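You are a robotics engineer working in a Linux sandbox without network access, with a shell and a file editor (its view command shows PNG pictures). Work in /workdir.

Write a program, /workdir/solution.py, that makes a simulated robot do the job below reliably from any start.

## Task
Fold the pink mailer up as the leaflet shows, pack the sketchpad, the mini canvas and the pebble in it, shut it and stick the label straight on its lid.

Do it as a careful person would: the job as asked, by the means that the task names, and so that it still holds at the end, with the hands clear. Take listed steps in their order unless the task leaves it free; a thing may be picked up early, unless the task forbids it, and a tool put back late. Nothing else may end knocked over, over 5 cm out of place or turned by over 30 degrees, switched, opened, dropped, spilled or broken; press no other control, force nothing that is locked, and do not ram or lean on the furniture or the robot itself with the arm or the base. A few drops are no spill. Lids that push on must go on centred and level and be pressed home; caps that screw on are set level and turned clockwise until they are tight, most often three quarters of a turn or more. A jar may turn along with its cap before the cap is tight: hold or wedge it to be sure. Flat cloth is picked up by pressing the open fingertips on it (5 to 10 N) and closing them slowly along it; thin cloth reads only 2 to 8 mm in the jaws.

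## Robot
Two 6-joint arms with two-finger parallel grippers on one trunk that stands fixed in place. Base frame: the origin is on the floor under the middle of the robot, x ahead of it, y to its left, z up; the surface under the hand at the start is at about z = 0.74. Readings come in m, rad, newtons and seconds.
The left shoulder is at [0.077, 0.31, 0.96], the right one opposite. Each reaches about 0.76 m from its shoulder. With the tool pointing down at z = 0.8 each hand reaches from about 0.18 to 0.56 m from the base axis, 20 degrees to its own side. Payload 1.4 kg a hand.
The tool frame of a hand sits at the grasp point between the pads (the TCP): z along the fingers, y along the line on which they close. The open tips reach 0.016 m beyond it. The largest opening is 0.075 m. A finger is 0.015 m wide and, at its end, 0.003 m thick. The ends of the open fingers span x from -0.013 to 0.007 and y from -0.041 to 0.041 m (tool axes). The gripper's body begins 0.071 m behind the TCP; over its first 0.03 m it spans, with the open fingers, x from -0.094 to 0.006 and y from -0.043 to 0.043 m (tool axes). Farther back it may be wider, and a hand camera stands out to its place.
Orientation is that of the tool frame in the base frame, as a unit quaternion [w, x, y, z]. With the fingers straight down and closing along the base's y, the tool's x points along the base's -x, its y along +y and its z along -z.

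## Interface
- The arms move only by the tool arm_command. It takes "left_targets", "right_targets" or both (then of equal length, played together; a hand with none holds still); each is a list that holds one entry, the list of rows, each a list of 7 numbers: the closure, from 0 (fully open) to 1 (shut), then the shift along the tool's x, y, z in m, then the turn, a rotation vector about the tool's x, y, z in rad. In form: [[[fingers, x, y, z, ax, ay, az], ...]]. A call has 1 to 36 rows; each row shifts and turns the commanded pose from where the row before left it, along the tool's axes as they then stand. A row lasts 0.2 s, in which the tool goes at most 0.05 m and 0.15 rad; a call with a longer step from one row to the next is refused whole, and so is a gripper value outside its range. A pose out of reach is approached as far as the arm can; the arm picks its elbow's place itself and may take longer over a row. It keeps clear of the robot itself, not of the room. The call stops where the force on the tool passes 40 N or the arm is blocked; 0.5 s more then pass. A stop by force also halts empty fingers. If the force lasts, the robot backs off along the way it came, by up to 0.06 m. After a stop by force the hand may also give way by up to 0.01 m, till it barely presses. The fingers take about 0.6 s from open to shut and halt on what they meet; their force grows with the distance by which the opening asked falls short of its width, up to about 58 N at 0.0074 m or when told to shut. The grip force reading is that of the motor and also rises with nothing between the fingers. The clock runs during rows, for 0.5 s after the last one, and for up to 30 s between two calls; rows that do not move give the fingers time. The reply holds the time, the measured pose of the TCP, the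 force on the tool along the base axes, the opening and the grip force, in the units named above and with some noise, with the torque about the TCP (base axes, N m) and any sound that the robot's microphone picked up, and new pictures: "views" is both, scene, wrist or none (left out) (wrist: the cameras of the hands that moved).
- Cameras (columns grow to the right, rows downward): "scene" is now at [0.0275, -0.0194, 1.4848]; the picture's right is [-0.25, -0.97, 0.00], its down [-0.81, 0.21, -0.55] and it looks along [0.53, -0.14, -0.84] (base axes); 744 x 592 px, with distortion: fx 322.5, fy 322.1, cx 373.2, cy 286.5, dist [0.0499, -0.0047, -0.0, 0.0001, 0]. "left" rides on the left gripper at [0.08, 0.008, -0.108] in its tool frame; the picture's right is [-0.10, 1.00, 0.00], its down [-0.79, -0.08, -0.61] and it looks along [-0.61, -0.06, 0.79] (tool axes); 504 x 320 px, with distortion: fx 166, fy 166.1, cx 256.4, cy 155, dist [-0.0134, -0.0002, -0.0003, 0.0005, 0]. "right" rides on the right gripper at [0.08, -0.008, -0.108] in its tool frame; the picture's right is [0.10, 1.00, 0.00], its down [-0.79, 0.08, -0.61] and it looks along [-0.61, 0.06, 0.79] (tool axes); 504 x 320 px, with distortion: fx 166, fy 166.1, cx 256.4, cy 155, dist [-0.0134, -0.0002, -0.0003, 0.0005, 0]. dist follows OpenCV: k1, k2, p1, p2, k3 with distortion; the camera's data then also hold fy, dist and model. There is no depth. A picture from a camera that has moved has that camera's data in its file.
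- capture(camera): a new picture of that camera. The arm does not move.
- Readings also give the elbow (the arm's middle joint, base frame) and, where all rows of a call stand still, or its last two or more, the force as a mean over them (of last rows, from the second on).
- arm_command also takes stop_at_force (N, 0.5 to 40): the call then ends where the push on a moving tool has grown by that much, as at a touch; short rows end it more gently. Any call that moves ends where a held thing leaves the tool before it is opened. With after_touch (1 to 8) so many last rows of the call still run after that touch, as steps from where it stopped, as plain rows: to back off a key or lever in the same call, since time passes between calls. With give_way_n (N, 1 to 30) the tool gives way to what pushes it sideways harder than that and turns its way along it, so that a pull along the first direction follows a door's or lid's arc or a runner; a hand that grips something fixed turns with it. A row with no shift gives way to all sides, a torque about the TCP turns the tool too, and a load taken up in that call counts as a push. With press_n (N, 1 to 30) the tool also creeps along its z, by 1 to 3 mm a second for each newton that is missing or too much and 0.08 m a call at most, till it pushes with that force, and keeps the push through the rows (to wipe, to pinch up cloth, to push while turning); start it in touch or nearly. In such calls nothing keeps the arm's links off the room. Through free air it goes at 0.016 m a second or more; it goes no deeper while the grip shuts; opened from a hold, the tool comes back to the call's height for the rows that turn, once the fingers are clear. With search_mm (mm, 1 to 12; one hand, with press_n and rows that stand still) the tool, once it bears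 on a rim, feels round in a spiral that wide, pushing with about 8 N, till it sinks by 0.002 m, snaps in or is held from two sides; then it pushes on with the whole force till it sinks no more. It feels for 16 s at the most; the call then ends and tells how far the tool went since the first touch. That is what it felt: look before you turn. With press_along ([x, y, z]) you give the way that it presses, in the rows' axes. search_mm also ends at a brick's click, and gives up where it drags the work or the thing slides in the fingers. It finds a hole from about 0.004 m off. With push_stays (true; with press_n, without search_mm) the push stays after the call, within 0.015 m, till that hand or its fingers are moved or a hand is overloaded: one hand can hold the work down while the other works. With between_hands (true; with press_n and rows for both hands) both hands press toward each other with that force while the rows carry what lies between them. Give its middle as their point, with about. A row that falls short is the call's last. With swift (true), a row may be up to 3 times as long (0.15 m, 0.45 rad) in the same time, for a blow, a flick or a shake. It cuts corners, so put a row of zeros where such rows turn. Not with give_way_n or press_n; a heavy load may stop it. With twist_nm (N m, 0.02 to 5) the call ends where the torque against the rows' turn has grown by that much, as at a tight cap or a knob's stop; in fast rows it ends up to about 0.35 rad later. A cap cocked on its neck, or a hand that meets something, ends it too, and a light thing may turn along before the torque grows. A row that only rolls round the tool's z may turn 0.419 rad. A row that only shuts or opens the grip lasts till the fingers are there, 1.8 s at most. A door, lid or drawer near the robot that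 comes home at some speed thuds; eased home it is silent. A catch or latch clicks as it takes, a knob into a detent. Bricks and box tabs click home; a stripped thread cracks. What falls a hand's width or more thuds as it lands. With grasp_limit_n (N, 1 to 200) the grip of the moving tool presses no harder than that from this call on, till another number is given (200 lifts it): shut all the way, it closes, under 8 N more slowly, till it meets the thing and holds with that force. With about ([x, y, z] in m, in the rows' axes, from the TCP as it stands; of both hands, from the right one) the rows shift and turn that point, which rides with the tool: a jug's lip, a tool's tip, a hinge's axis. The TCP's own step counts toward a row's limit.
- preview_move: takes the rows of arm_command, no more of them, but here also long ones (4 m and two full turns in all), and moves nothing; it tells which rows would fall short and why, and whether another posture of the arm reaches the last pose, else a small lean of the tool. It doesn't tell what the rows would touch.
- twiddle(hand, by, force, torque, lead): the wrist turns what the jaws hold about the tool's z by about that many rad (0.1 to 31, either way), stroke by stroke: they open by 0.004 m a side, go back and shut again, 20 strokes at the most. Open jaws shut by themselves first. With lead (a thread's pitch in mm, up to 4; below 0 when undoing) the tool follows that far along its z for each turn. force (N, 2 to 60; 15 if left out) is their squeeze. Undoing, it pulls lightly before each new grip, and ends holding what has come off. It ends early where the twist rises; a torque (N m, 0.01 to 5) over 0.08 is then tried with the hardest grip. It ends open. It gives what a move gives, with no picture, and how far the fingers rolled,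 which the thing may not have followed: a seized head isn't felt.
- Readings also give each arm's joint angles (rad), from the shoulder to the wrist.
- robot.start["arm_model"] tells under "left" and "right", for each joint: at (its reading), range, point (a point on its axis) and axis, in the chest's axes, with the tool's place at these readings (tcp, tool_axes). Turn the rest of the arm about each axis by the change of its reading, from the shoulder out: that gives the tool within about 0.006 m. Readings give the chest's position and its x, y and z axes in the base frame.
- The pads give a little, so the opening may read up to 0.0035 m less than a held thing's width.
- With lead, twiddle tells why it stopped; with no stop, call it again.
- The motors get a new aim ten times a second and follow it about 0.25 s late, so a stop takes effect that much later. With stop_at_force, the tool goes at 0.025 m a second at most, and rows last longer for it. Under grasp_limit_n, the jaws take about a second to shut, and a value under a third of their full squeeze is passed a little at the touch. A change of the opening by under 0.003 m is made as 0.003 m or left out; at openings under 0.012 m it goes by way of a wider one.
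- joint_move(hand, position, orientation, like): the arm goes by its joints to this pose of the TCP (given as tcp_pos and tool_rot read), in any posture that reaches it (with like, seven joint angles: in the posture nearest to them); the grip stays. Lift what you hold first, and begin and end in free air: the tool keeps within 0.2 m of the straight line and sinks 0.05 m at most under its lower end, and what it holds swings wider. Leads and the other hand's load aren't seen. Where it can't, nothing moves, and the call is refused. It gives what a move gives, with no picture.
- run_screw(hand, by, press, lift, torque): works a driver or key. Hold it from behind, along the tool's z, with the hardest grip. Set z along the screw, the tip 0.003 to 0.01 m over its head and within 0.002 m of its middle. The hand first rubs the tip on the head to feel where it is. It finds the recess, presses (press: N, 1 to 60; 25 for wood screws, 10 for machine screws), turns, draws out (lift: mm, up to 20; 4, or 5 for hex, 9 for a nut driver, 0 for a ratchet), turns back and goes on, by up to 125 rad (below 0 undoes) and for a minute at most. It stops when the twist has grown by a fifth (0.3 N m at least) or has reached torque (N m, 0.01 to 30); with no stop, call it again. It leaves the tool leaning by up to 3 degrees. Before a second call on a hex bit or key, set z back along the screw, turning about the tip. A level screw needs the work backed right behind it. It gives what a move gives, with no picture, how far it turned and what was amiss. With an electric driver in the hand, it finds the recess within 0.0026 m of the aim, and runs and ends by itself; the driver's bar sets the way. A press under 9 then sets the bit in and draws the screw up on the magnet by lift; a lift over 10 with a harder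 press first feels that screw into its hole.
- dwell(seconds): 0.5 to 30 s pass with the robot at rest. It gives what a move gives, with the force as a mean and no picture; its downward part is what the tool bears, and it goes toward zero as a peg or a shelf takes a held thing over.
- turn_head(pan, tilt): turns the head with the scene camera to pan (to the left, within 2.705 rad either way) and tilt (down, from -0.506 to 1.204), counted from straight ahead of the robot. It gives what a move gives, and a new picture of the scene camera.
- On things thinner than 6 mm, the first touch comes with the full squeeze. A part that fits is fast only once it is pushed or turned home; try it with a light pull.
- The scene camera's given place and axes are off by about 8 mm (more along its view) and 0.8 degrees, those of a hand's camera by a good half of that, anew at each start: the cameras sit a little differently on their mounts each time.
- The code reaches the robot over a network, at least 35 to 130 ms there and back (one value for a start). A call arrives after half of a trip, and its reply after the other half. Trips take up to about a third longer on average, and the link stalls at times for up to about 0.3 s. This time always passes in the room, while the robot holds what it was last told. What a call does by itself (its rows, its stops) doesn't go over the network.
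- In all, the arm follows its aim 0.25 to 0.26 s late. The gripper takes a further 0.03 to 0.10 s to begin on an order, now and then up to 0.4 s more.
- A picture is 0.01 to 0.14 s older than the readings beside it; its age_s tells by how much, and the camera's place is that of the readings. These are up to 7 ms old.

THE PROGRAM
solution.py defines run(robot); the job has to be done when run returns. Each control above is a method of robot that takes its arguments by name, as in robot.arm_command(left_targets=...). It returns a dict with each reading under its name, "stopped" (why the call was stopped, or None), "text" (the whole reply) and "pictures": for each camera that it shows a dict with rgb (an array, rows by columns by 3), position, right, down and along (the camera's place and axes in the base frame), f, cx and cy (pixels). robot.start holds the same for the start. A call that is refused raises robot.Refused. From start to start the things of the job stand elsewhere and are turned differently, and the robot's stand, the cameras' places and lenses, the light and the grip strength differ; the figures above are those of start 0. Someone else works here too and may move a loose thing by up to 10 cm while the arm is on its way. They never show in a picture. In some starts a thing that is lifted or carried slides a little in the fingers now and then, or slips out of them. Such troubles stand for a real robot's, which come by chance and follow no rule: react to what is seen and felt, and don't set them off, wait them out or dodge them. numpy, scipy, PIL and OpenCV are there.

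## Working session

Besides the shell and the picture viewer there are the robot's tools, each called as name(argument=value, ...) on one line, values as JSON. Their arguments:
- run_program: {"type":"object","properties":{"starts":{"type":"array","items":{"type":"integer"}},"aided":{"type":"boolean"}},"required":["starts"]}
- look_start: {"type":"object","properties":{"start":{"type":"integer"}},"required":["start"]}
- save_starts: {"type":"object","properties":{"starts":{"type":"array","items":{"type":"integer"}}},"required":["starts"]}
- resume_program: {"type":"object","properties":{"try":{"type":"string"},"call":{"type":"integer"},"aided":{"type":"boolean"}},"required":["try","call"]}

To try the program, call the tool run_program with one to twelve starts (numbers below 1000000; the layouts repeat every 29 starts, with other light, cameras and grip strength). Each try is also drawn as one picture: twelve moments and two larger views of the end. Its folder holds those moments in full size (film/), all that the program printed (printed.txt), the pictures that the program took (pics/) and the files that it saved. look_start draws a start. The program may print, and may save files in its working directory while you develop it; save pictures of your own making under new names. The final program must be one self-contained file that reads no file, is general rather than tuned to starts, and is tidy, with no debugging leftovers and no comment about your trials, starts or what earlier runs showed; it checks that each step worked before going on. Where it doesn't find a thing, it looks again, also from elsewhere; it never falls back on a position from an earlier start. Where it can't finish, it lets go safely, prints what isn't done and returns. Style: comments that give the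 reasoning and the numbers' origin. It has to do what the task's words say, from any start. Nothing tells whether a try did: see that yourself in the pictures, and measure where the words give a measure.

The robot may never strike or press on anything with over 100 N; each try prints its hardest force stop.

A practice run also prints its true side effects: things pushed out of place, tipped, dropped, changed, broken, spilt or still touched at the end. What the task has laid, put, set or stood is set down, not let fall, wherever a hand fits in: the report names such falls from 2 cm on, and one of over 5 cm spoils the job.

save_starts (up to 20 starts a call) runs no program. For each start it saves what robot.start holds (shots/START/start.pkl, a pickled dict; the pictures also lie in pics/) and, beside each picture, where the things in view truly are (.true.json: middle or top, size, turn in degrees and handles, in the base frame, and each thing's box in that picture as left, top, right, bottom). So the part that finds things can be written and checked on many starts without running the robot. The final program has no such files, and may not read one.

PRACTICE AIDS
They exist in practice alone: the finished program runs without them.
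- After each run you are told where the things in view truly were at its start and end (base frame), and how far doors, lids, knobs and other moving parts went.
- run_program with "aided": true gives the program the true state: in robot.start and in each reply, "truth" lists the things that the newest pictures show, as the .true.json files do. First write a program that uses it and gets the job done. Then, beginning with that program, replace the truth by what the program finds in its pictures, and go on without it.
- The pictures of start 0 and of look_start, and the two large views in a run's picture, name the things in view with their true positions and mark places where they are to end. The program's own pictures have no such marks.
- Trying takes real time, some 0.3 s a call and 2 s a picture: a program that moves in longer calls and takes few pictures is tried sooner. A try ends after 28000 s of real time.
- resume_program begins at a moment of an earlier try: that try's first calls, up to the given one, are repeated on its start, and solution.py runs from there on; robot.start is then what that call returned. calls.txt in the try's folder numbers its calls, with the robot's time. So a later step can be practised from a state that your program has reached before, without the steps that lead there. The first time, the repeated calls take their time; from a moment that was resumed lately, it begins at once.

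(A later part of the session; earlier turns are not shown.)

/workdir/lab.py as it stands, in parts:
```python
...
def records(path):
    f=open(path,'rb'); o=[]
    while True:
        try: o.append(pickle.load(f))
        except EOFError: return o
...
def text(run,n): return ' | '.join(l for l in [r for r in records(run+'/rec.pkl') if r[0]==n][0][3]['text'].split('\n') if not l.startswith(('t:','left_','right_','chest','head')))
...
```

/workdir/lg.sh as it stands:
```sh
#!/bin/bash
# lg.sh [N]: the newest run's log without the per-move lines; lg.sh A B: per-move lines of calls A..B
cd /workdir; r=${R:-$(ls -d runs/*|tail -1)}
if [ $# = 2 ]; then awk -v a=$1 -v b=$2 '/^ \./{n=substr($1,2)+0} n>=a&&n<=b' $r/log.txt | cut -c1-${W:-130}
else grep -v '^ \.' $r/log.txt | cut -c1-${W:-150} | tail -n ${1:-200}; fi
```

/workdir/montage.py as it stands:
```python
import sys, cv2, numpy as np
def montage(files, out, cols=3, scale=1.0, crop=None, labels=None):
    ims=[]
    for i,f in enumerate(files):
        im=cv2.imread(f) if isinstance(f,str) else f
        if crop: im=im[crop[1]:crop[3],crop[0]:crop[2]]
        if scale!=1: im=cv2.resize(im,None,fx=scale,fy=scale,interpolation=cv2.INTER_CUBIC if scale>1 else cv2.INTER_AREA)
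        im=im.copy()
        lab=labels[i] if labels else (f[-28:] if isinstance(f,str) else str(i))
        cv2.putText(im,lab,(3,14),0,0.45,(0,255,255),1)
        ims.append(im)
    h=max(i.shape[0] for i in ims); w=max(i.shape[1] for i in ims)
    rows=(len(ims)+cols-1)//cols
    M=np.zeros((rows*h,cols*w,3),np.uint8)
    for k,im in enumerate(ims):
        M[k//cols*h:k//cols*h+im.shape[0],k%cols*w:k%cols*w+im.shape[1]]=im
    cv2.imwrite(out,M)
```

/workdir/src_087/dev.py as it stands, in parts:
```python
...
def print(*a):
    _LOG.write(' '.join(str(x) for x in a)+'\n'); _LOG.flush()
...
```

```bash
cd /workdir && R=runs/087_start60 W=400 ./lg.sh 176 330 | sed 's/stops so far: [0-9]//' | cut -c1-135 | awk 'NR<=95'
```

```text
 .177 r [93 80 47] e [1 1 -2] [0 -0 -0] F [0 0 0] g45.6/0 
look178 r  123/57 dm[-4 -0 -1] d[-1 -2 -0] h[-0 0 0]0.0 back=23(25) Rbe=88(89)
 .180 r [88 78 48] e [-2 0 -1] [0 0 -0] F [-1 -1 1] g2.2/50 
 .182 l [-13 -41 96] e [2 1 2] [0 -0 -0] F [0 -0 0] g0.0/36 
 .183 l [-389 -599 232] e [-0 1 2] [0 0 0] F [-1 0 1] g0.0/36 
 .184 r [92 23 35] e [1 1 -3] [0 -0 -0] F [-1 1 6] g2.2/50 
stroke back=91 dm[4 -1 -2] 
> hold_ear L -1 -43 
 .187 l [-94 -27 90] e [-0 -2 1] [-0 -0 0] F [0 1 1] g32.0/0 
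look188 l  179/72 dm[-1 -1 0] d[2 -1 -2] h[3 -0 1]0.2 front=46 back=89(91) lid=4 Lbe=85(87) Lo=20(19)
 .190 l [-89 24 42] e [1 0 3] [0 -0 -0] F [-0 -2 -0] g2.0/50 
 .192 l [-89 25 43] e [0 0 0] [0 0 0] F [1 0 1] g2.0/50  stopped in row 4 (left hand): the arm was blocked; the commanded pose is now t
locking the left side: stopped in row 4 (left hand): the arm was blocked; the commanded pose is now the measured one
== looking round | call 192 t 469 real 913 [385 -210 -137]
 .194 l [-89 -18 69] e [0 -6 -6] [-2 0 -0] F [0 2 0] g22.0/0 
 .196 r [93 -21 128] e [1 -2 -1] [-1 0 0] F [0 -0 -1] g32.6/0 
 .198 l [-86 -55 108] e [3 -0 6] [1 0 0] F [-1 2 0] g42.0/0 
 .200 r [91 -40 177] e [-2 1 3] [0 0 0] F [-0 1 -1] g52.6/0 
 .201 l [-358 -617 226] e [11 -3 -4] [1 -1 0] F [-0 0 -0] g42.0/0 
 .203 r [302 99 231] e [-3 2 1] [-0 0 0] F [0 0 -0] g52.6/0 
look205 s  400/8 dm[-12 9 0] d[-2 2 1] h[-0 1 1]0.1 base=43 front=45(44) back=41(44) Lfe=88 Lbe=85 Lo=19 Lt=50 Li=17 Lw=-1 Rfe=85(89) R
> overview R 0.333 -0.328 -20 
 .206 r [120 51 190] e [0 1 0] [0 0 0] F [1 -1 -0] g74.6/0 
look207 r  330/30 dm[-13 11 0] d[-0 2 -0] h[-0 -2 -0]0.5 
look208 r  340/24 dm[-13 11 0] d[0 0 -0] h[0 -0 0]0.1 base=44 front=44(44) back=42(44) Lfe=89(89) Lbe=87 Lo=21 Lt=50 Li=17 Lw=-0 Rfe=86
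== locking the left side | call 208 t 496 real 956 [382 -206 -136]
> close_at (0.37 -0.21 -130) ease 0.29 out of reach 
> close_at (0.37 -0.21 -134) ease 0.56 the push is too weak 
> bring_there (0.37 -0.18 -162) ease 0.19 the push is too weak 
> bring_there (0.37 -0.18 -162) ease 0.19 the push is too weak 
> drag R 1 1 -8 (0.37 -0.18 -162) 
 .209 r [94 87 95] e [1 -1 -0] [-0 -0 -0] F [-0 -0 0] g49.6/0 
look210 r  219/36 dm[-17 11 0] d[-5 0 0] h[0 0 0]0.1 back=42(44) Rbe=87(89)
 .211 r [91 96 37] e [0 0 0] [-0 -0 -0] F [0 -0 1] g2.0/50 
 .212 r [91 96 37] e [0 0 0] [-0 -0 -0] F [-0 1 1] g2.0/50 
 .213 r [110 24 36] e [-0 1 0] [0 1 -0] F [-1 1 -0] g2.0/50 
 .214 r [93 88 97] e [-0 0 1] [0 0 0] F [-1 -0 -1] g50.0/0 
look215 r  227/37 dm[-13 18 1] d[-2 -2 0] h[0 -0 -0]0.1 back=42(44) Rbe=87(89)
> rock_down R 15 
 .216 r [93 114 104] e [-0 -0 0] [0 0 -0] F [0 -2 0] g50.0/0 
look217 r  190/42 dm[-12 17 -0] d[1 -1 -1] h[-1 0 1]0.2 base=45 back=43(44) Rbe=87(89)
 .218 r [89 95 36] e [-2 -1 0] [-0 -0 0] F [1 -0 -1] g2.0/50 
 .219 r [91 58 49] e [0 0 -3] [0 -0 -0] F [1 1 4] g2.0/50 
> hold_base L -0.015 -0.042 (-13 -33) ease 0.26 the other arm 
DODGE 220
 .222 l [-16 -43 94] e [-1 -1 0] [-0 -0 0] F [1 -1 1] g0.0/38 
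 .224 l [-16 -46 5] e [-1 -4 1] [-1 0 0] F [-1 -2 17] g0.0/38 
> raise_wall R 1 1 18 -42 1 
 .226 r [92 36 98] e [-1 -2 2] [-0 0 0] F [0 1 -0] g41.8/0 
 .228 r [92 54 114] e [-0 -1 2] [0 0 0] F [-1 -1 -1] g41.8/0 
look229 r  176/36 dm[-4 -1 0] d[3 -2 -2] h[-0 -0 -0]0.1 back=45(46) Rbe=87(89)
 .231 r [94 64 87] e [1 -1 -0] [0 -0 0] F [1 -1 0] g41.8/0 
 .233 r [90 57 53] e [-0 -3 1] [-0 -0 0] F [1 -0 -1] g2.0/50 
 .235 l [-17 -42 95] e [-2 0 1] [1 -0 0] F [-1 -0 -2] g0.0/38 
 .236 l [-49 -691 230] e [1 -2 -0] [-0 -0 0] F [-2 0 1] g0.0/38 
 .237 r [92 19 31] e [1 0 -1] [0 -0 0] F [1 1 6] g2.0/50 
stroke back=91 dm[5 -0 -0] 
 .239 r [92 19 32] e [2 1 -1] [0 -0 0] F [-0 -0 0] g2.0/50 
 .240 r [81 79 33] e [0 -3 0] [-1 -0 0] F [-0 -0 1] g2.0/50 
 .241 r [95 19 31] e [1 -4 -1] [-1 -0 0] F [-1 -2 10] g2.0/51 
look242 r  157/71 dm[-5 -3 -1] d[18 -10 -12] h[-0 -0 -1]0.5 back=88(90) Lo=21 Rbe=84(78) Ro=1(1)
 .243 r [96 22 32] e [0 -2 -0] [-0 -0 0] F [-1 -1 1] g2.0/50 
 .244 r [99 28 33] e [-1 -3 0] [-1 0 0] F [-1 -1 0] g2.0/50 
 .246 r [97 23 33] e [0 0 0] [0 0 0] F [-1 -0 2] g2.0/50 
locking the left side: out of reach
== looking round | call 246 t 579 real 1132 [371 -208 -135]
 .247 r [99 -22 125] e [5 -2 -3] [-0 -1 -0] F [-0 -0 -1] g31.8/0 
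 .248 r [96 -42 174] e [-2 1 4] [-0 1 -0] F [-0 1 -1] g52.0/0 
 .249 r [299 98 229] e [-0 0 -1] [-0 1 -0] F [0 -1 -1] g52.0/0 
look251 s  401/11 dm[-2 -0 -0] d[1 4 -1] h[1 0 -0]0.1 base=0 front=43 back=44(46) Lfe=89 Lbe=87 Lo=23 Lt=49 Li=16 Lw=-2 Rfe=86(89) Rbe=
> overview R 0.341 -0.331 -20 
 .252 r [110 68 190] e [-1 1 0] [0 -0 0] F [0 -0 -0] g74.8/0 
look253 r  290/35 dm[-1 -1 -1] d[1 -1 -0] h[-0 -1 1]0.3 Rbe=87(76)
look254 r  294/36 dm[-1 -1 -1] d[-0 0 -0] h[0 0 -0]0.0 base=1 front=44 back=45(46) Lfe=90 Lbe=89 Lo=23 Lt=49 Li=16 Lw=-0(0) Rfe=87(89) 
== locking the left side | call 254 t 595 real 1159 [392 -212 -145]
> close_at (0.37 -0.21 -130) ease 0.63 out of reach 
> bring_there (0.39 -0.21 -121) ease 0.54 other things 
> drag R 1 1 -8 (0.39 -0.21 -121) 
 .255 r [93 51 112] e [0 -1 0] [0 -0 -0] F [-1 1 -1] g41.4/0 
look256 r  188/48 dm[-5 -2 0] d[-4 -1 1] h[0 1 -0]0.1 back=46(46) Rbe=87(76)
 .257 r [91 57 52] e [0 -1 -0] [-0 -0 0] F [0 0 0] g2.0/50 
 .258 r [91 58 52] e [0 -0 -0] [-0 -0 -0] F [1 -0 0] g2.0/50 
 .259 r [55 88 53] e [-2 -0 0] [-0 0 -0] F [0 -1 0] g2.0/50 
 .260 r [93 51 113] e [0 1 2] [0 -0 -0] F [0 0 0] g41.2/0 
look261 r  206/40 dm[-3 -2 -0] d[1 -3 -0] h[-0 0 -0]0.2 back=46(46) Rbe=87(90)
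> hold_base L -0.015 -0.042 (-13 -27) 
 .262 r [323 6 231] e [-0 1 1] [0 0 -0] F [-0 0 -1] g41.2/0 
 .264 l [-14 -43 97] e [1 -1 3] [-0 -1 0] F [0 -1 1] g0.0/38 
 .265 l [-19 -44 6] e [-4 -2 2] [-0 1 0] F [-2 -3 17] g0.0/38 
> raise_wall R 1 1 18 -42 1 ease 0.63 the mailer 
 .267 r [95 51 111] e [2 -2 -2] [-0 -0 -0] F [1 -1 -0] g41.2/0 
look268 r  184/52 dm[-2 -2 -0] d[0 1 -0] h[0 -0 -0]0.1 back=46(46) Rbe=87(89)
 .270 r [94 64 88] e [1 -0 1] [0 0 -0] F [0 -2 0] g41.2/0 
 .272 r [90 59 54] e [-0 0 1] [-0 -0 -0] F [2 -1 0] g2.0/50 
 .274 l [-17 -41 93] e [-2 1 -1] [-0 -0 0] F [-2 -1 0] g0.0/38 
```

```bash
cd /workdir && R=runs/087_start60 W=400 ./lg.sh 275 440 | sed 's/stops so far: [0-9]//' | cut -c1-150 | grep -v "^ \.\(3[3-5]\|3[89]\|40\)" | head -100; python3 - <<'E'
from lab import *
r='runs/087_start60'
print(text(r,246)[:300]); print(text(r,245)[:300])
for n,c,k,d in records(r+'/rec.pkl'):
    if n==192: print(np.round(np.array(k['left_targets'][0]),3)); print(d['left_joint angles'])
E
```

```text
 .275 l [-513 -505 230] e [1 -1 -0] [-0 0 0] F [-1 0 2] g0.0/38 
 .276 r [91 17 32] e [1 -1 -0] [0 0 -0] F [-1 2 3] g2.0/51 
stroke back=91 dm[3 2 0] 
> hold_ear L -1 -33 
 .279 l [-93 -16 96] e [-1 -1 0] [-0 0 -0] F [-1 -2 -0] g32.4/0 
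look280 l  196/59 dm[-2 -1 1] d[1 1 -0] h[0 -0 1]0.1 front=44 back=91(91) lid=0 Lbe=88(87) Lo=21
 .282 l [-91 21 38] e [-0 -2 1] [-0 0 -0] F [-0 -2 0] g2.0/50 
 .284 l [-89 17 36] e [1 -3 2] [-1 0 -1] F [1 4 11] g2.0/50 
> capture R 1 3 ease 0.57 the mailer 
 .286 r [92 -18 129] e [-0 1 1] [0 0 0] F [0 0 -1] g31.6/0 
 .288 r [94 -99 96] e [2 -3 -2] [-1 -1 -0] F [1 -1 0] g66.8/0 
look289 r  197/35 dm[1 2 -0] d[5 -2 2] h[0 1 0]0.5 front=43(44) back=91(92) Lo=18(20) Rfe=87(89) Rbe=88
 .291 r [93 -100 66] e [1 -2 -1] [-0 -0 -0] F [-1 -0 -0] g66.8/0 
 .293 r [88 -31 61] e [-3 2 0] [0 0 0] F [0 -3 7] g66.8/0 
one Li=12 Lt=56 Rfe=96 dm[0 -2 1] 
 .296 r [87 -2 61] e [-4 -0 -1] [-0 1 0] F [-1 4 20] g70.8/0 
two Li=12 Lt=56 Rfe=95 dm[0 -2 1] 
> roll_side L -1 -25 36 16 ease 0.36 other things 
 .299 l [-93 -27 108] e [-2 1 -3] [0 0 -0] F [2 3 -1] g32.4/0 
 .301 l [-174 -15 86] e [-1 0 1] [0 -0 -0] F [0 -0 -0] g40.4/0 
look302 l  321/69 dm[-2 -2 -0] d[-1 -4 1] h[-0 0 -1]0.1 front=88(89) back=78(78) lid=-1 Lo=20(20) Lt=50(56) Li=18(12) Rfe=87(95)
 .304 r [84 -3 61] e [-4 1 -1] [-0 1 0] F [-1 4 18] g67.8/0 
 .306 l [-156 -13 46] e [-3 2 -4] [-0 0 0] F [1 3 -1] g0.0/35 
 .308 l [-63 -10 40] e [-2 5 21] [1 0 -0] F [-1 -2 10] g33.2/4 
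 .310 l [-61 -11 47] e [1 4 6] [1 -0 -0] F [1 2 0] g33.2/3 
 .312 l [-89 -11 40] e [0 4 3] [1 -1 0] F [0 -1 2] g14.6/41 
shut Li=118 Lo=90 Rfe=94 dm[2 2 -1] 
 .315 l [-86 -10 46] e [4 5 6] [1 -1 -0] F [0 -1 -0] g21.8/7 
 .317 l [-82 -20 73] e [7 -5 -10] [-1 -1 -0] F [2 -0 -2] g21.2/4 
 .319 l [-100 -14 119] e [-2 1 0] [-0 -1 0] F [-1 -0 -1] g40.2/0 
look320 l BAD 75/135 dm[-8 -4 -10] d[8 4 10] h[0 0 0]0.3 front=88(40) Lo=20(48) Lt=50(45) Li=18(57) Rfe=87(64)
> roll_side L -1 -25 36 16 ease 0.63 out of reach 
 .322 l [-175 -15 85] e [-2 -0 0] [-0 0 0] F [0 -2 0] g40.2/0 
look323 l BAD 53/140 dm[-8 -4 -10] d[24 1 4] h[1 -0 0]0.3 front=88(40) back=78 lid=-1 Lo=20(48) Lt=50(45) Li=18(57) Rfe=87(65)
locking the left side: the mailer is not as it was thought to be
== looking round | call 323 t 726 real 1419 [398 -216 -118]
 .325 l [-213 -33 110] e [1 3 -5] [1 0 0] F [0 1 0] g60.2/0 
 .327 r [92 -7 144] e [0 0 3] [0 0 -0] F [1 -0 -1] g75.0/0 
 .329 l [-239 -56 151] e [-2 -2 3] [-0 0 -0] F [-0 1 0] g75.0/0 
look333 s  382/32 dm[-0 -2 -0] d[-1 0 -0] h[0 -0 -0]0.0 base=-0 front=40(40) back=43(45) Lfe=91 Lbe=88 Lo=47 Lt=56 Li=38 Lw=-1 Rfe=87(70) Rbe=89(89) R
> overview R 0.359 -0.335 -20 
look335 r  248/61 dm[-0 -1 -1] d[0 1 -0] h[-0 -1 0]0.3 Rfe=87(70)
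look336 r  283/73 dm[-0 -1 -1] d[0 -0 -0] h[0 0 -0]0.1 base=0 front=40(40) back=44(45) Lfe=90 Lbe=88 Lo=50 Lt=53 Li=58 Lw=-1 Rfe=87(70) Rbe=87(89) Ro=
== locking the left side | call 336 t 752 real 1466 [409 -214 -107]
> close_at (0.37 -0.21 -130) ease 0.68 the push is too weak 
> bring_there (0.39 -0.21 -130) ease 0.63 other things 
> drag R 1 1 -8 (0.39 -0.21 -130) 
look338 r  180/70 dm[-0 -3 -0] d[-0 -1 0] h[-0 -0 -0]0.1 back=45(45) Rfe=87(70) Rbe=87(89)
look343 r  196/51 dm[-2 -2 -1] d[-0 -0 -0] h[-0 0 -0]0.0 back=45(45) Rfe=87(70) Rbe=87(90)
> hold_base L -0.015 -0.042 (-13 -27) 
> raise_wall R 1 1 18 -42 1 ease 0.90 the trunk 
look350 r  175/51 dm[-3 -2 -1] d[-0 -0 0] h[0 -0 -0]0.0 back=45(45) Rfe=87(70) Rbe=87(89)
stroke Rfe=70 back=91 dm[3 2 -0] 
> hold_ear L -1 -38 ease 0.98 the other arm 
 .361 l [-48 -34 116] e [-1 2 4] [1 -0 0] F [-0 -1 0] g31.6/0 
look362 l  216/80 dm[-0 -2 -0] d[2 -0 -1] h[0 -0 -0]0.2 front=39 back=91(91) lid=-1(-1) Lbe=88 Lo=44 Rfe=87(70)
 .364 l [-90 21 39] e [1 -1 2] [0 0 0] F [-0 -2 1] g2.0/50 
 .366 l [-91 18 37] e [-0 -2 3] [-0 0 -0] F [0 3 12] g2.0/50 
> capture R 1 3 ease 0.96 the mailer 
 .368 r [92 -20 130] e [-0 -0 2] [-0 0 0] F [0 0 -0] g31.8/0 
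 .370 r [95 -103 93] e [3 -1 -2] [-0 -1 0] F [0 1 -0] g66.8/0 
look371 r  178/40 dm[1 0 -1] d[2 -0 1] h[0 0 0]0.2 front=39(40) back=91(92) Lo=28(19) Li=57(64) Rfe=87(70) Rbe=87
 .373 r [95 -102 64] e [3 -1 -1] [-0 -1 0] F [0 0 1] g66.8/0 
 .375 r [89 -27 52] e [-2 5 -9] [1 0 0] F [0 -1 0] g66.8/0 
one Li=64 Lo=19 Lt=56 Rfe=70 dm[-1 -0 1] 
locking the left side: the finger has slipped off the front ear
== looking round | call 376 t 846 real 1605 [395 -210 -130]
 .378 r [90 3 105] e [-2 3 -0] [-0 0 0] F [-0 -1 -1] g74.8/0 
look389 s  391/13 dm[-0 -1 -1] d[3 5 -2] h[0 0 0]0.0 base=0 front=43 back=43(44) Lfe=88 Lbe=87 Lo=31 Lt=51 Li=56 Lw=-1 Rfe=87(71) Rbe=87(89) Ro=1(0) R
> overview R 0.343 -0.32 -20 
look391 r  266/48 dm[-0 -1 -1] d[0 1 -0] h[-0 -0 -0]0.2 Rfe=87(71)
look392 r  267/48 dm[0 -1 -1] d[0 -0 -0] h[0 0 -0]0.0 base=0 front=42(43) back=44(44) Lfe=89 Lbe=89 Lo=31 Lt=50 Li=55 Lw=-1 Rfe=87(71) Rbe=87(89) Ro=0
== locking the left side | call 392 t 871 real 1638 [393 -200 -128]
> close_at (0.37 -0.21 -130) ease 0.67 the push is too weak 
> bring_there (0.39 -0.21 -130) ease 0.63 out of reach 
> drag R 1 1 -8 (0.39 -0.21 -130) 
look394 r  199/55 dm[-2 -1 -1] d[-2 -1 0] h[-0 0 -0]0.1 back=44(44) Rfe=87(71) Rbe=87(89)
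look399 r  210/45 dm[-2 -1 0] d[0 0 0] h[-0 0 0]0.1 back=45(45) Rfe=87(71) Rbe=87(90)
> hold_base L -0.015 -0.042 (-13 -27) 
> raise_wall R 1 1 18 -42 1 ease 0.96 the trunk 
look406 r  182/48 dm[-2 -1 0] d[-0 -0 0] h[0 0 -0]0.0 back=45(44) Rfe=87(71) Rbe=87(89)
 .410 r [89 59 53] e [-1 -0 0] [-0 -0 -0] F [2 -1 0] g2.0/50 
 .412 l [-16 -42 93] e [-1 -0 -1] [-0 -0 0] F [-1 -2 -1] g0.0/37 
 .413 l [-432 -574 230] e [1 -0 0] [-0 -0 -0] F [-0 1 0] g0.0/36 
 .414 r [91 18 32] e [0 -0 -0] [0 0 -0] F [-1 2 3] g2.0/50 
stroke Rfe=71 back=91 dm[3 1 -1] 
> hold_ear L -1 -33 ease 0.81 out of reach 
 .417 l [-90 -16 98] e [1 -1 2] [0 -0 0] F [-0 -1 0] g32.2/0 
look418 l  194/77 dm[-1 -1 -0] d[2 -0 -1] h[0 -0 0]0.1 front=44 back=92 lid=-2 Lbe=89(88) Lo=33 Rfe=87(71)
 .420 l [-97 37 65] e [-7 16 28] [4 1 0] F [-1 -1 5] g0.0/39 
locking the left side: the ear is not in the jaws
== looking round | call 420 t 950 real 1765 [394 -210 -131]
 .422 l [-94 -3 70] e [2 -9 -34] [-3 0 -0] F [1 3 -0] g20.0/0 
 .424 r [92 -20 129] e [-1 -1 1] [-0 1 -0] F [1 -0 -1] g31.8/0 
 .426 l [-90 -37 117] e [3 -1 7] [-0 -1 0] F [-1 2 -0] g40.0/0 
 .428 r [91 -39 179] e [-1 1 5] [0 1 -1] F [-0 -0 -1] g51.8/0 
 .429 l [-420 -582 234] e [1 1 4] [0 -1 -0] F [-0 1 1] g40.0/0 
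 .431 r [317 62 232] e [-2 1 2] [0 1 -1] F [0 -1 -1] g51.8/0 
look433 s  367/26 dm[1 0 0] d[5 2 -2] h[0 0 0]0.0 base=-1 front=43 back=41(46) Lfe=88 Lbe=89 Lo=35 Lt=53 Li=58 Lw=-0 Rfe=87(71) Rbe=87(84) Ro=1(0) Rt=
> overview R 0.355 -0.333 -20 
right hand out of reach, approached as far as the arm can: row 1 (row 1: the arm would meet the robot's body; short by 0.012 m and 0.052 rad) | right joints allow a turn about the tool's z of: [1.396, 0.0] | stops so far: 1
right hand out of reach, approached as far as the arm can: row 2 (row 2: the arm would meet the robot's body; short by 0.003 m and 0.017 rad) | right joints allow a turn about the tool's z of: [1.396, 0.0] | stops so far: 1
[[ 1.    0.01  0.   -0.   -0.   -0.02  0.  ]
 [ 1.    0.02  0.    0.01 -0.    0.03  0.  ]
 [ 1.    0.03  0.    0.01 -0.    0.06  0.  ]
 [ 1.    0.03  0.    0.01 -0.    0.05  0.  ]]
[0.833, 1.014, 0.0, 1.29, 0.045, 1.578, 0.017]
```

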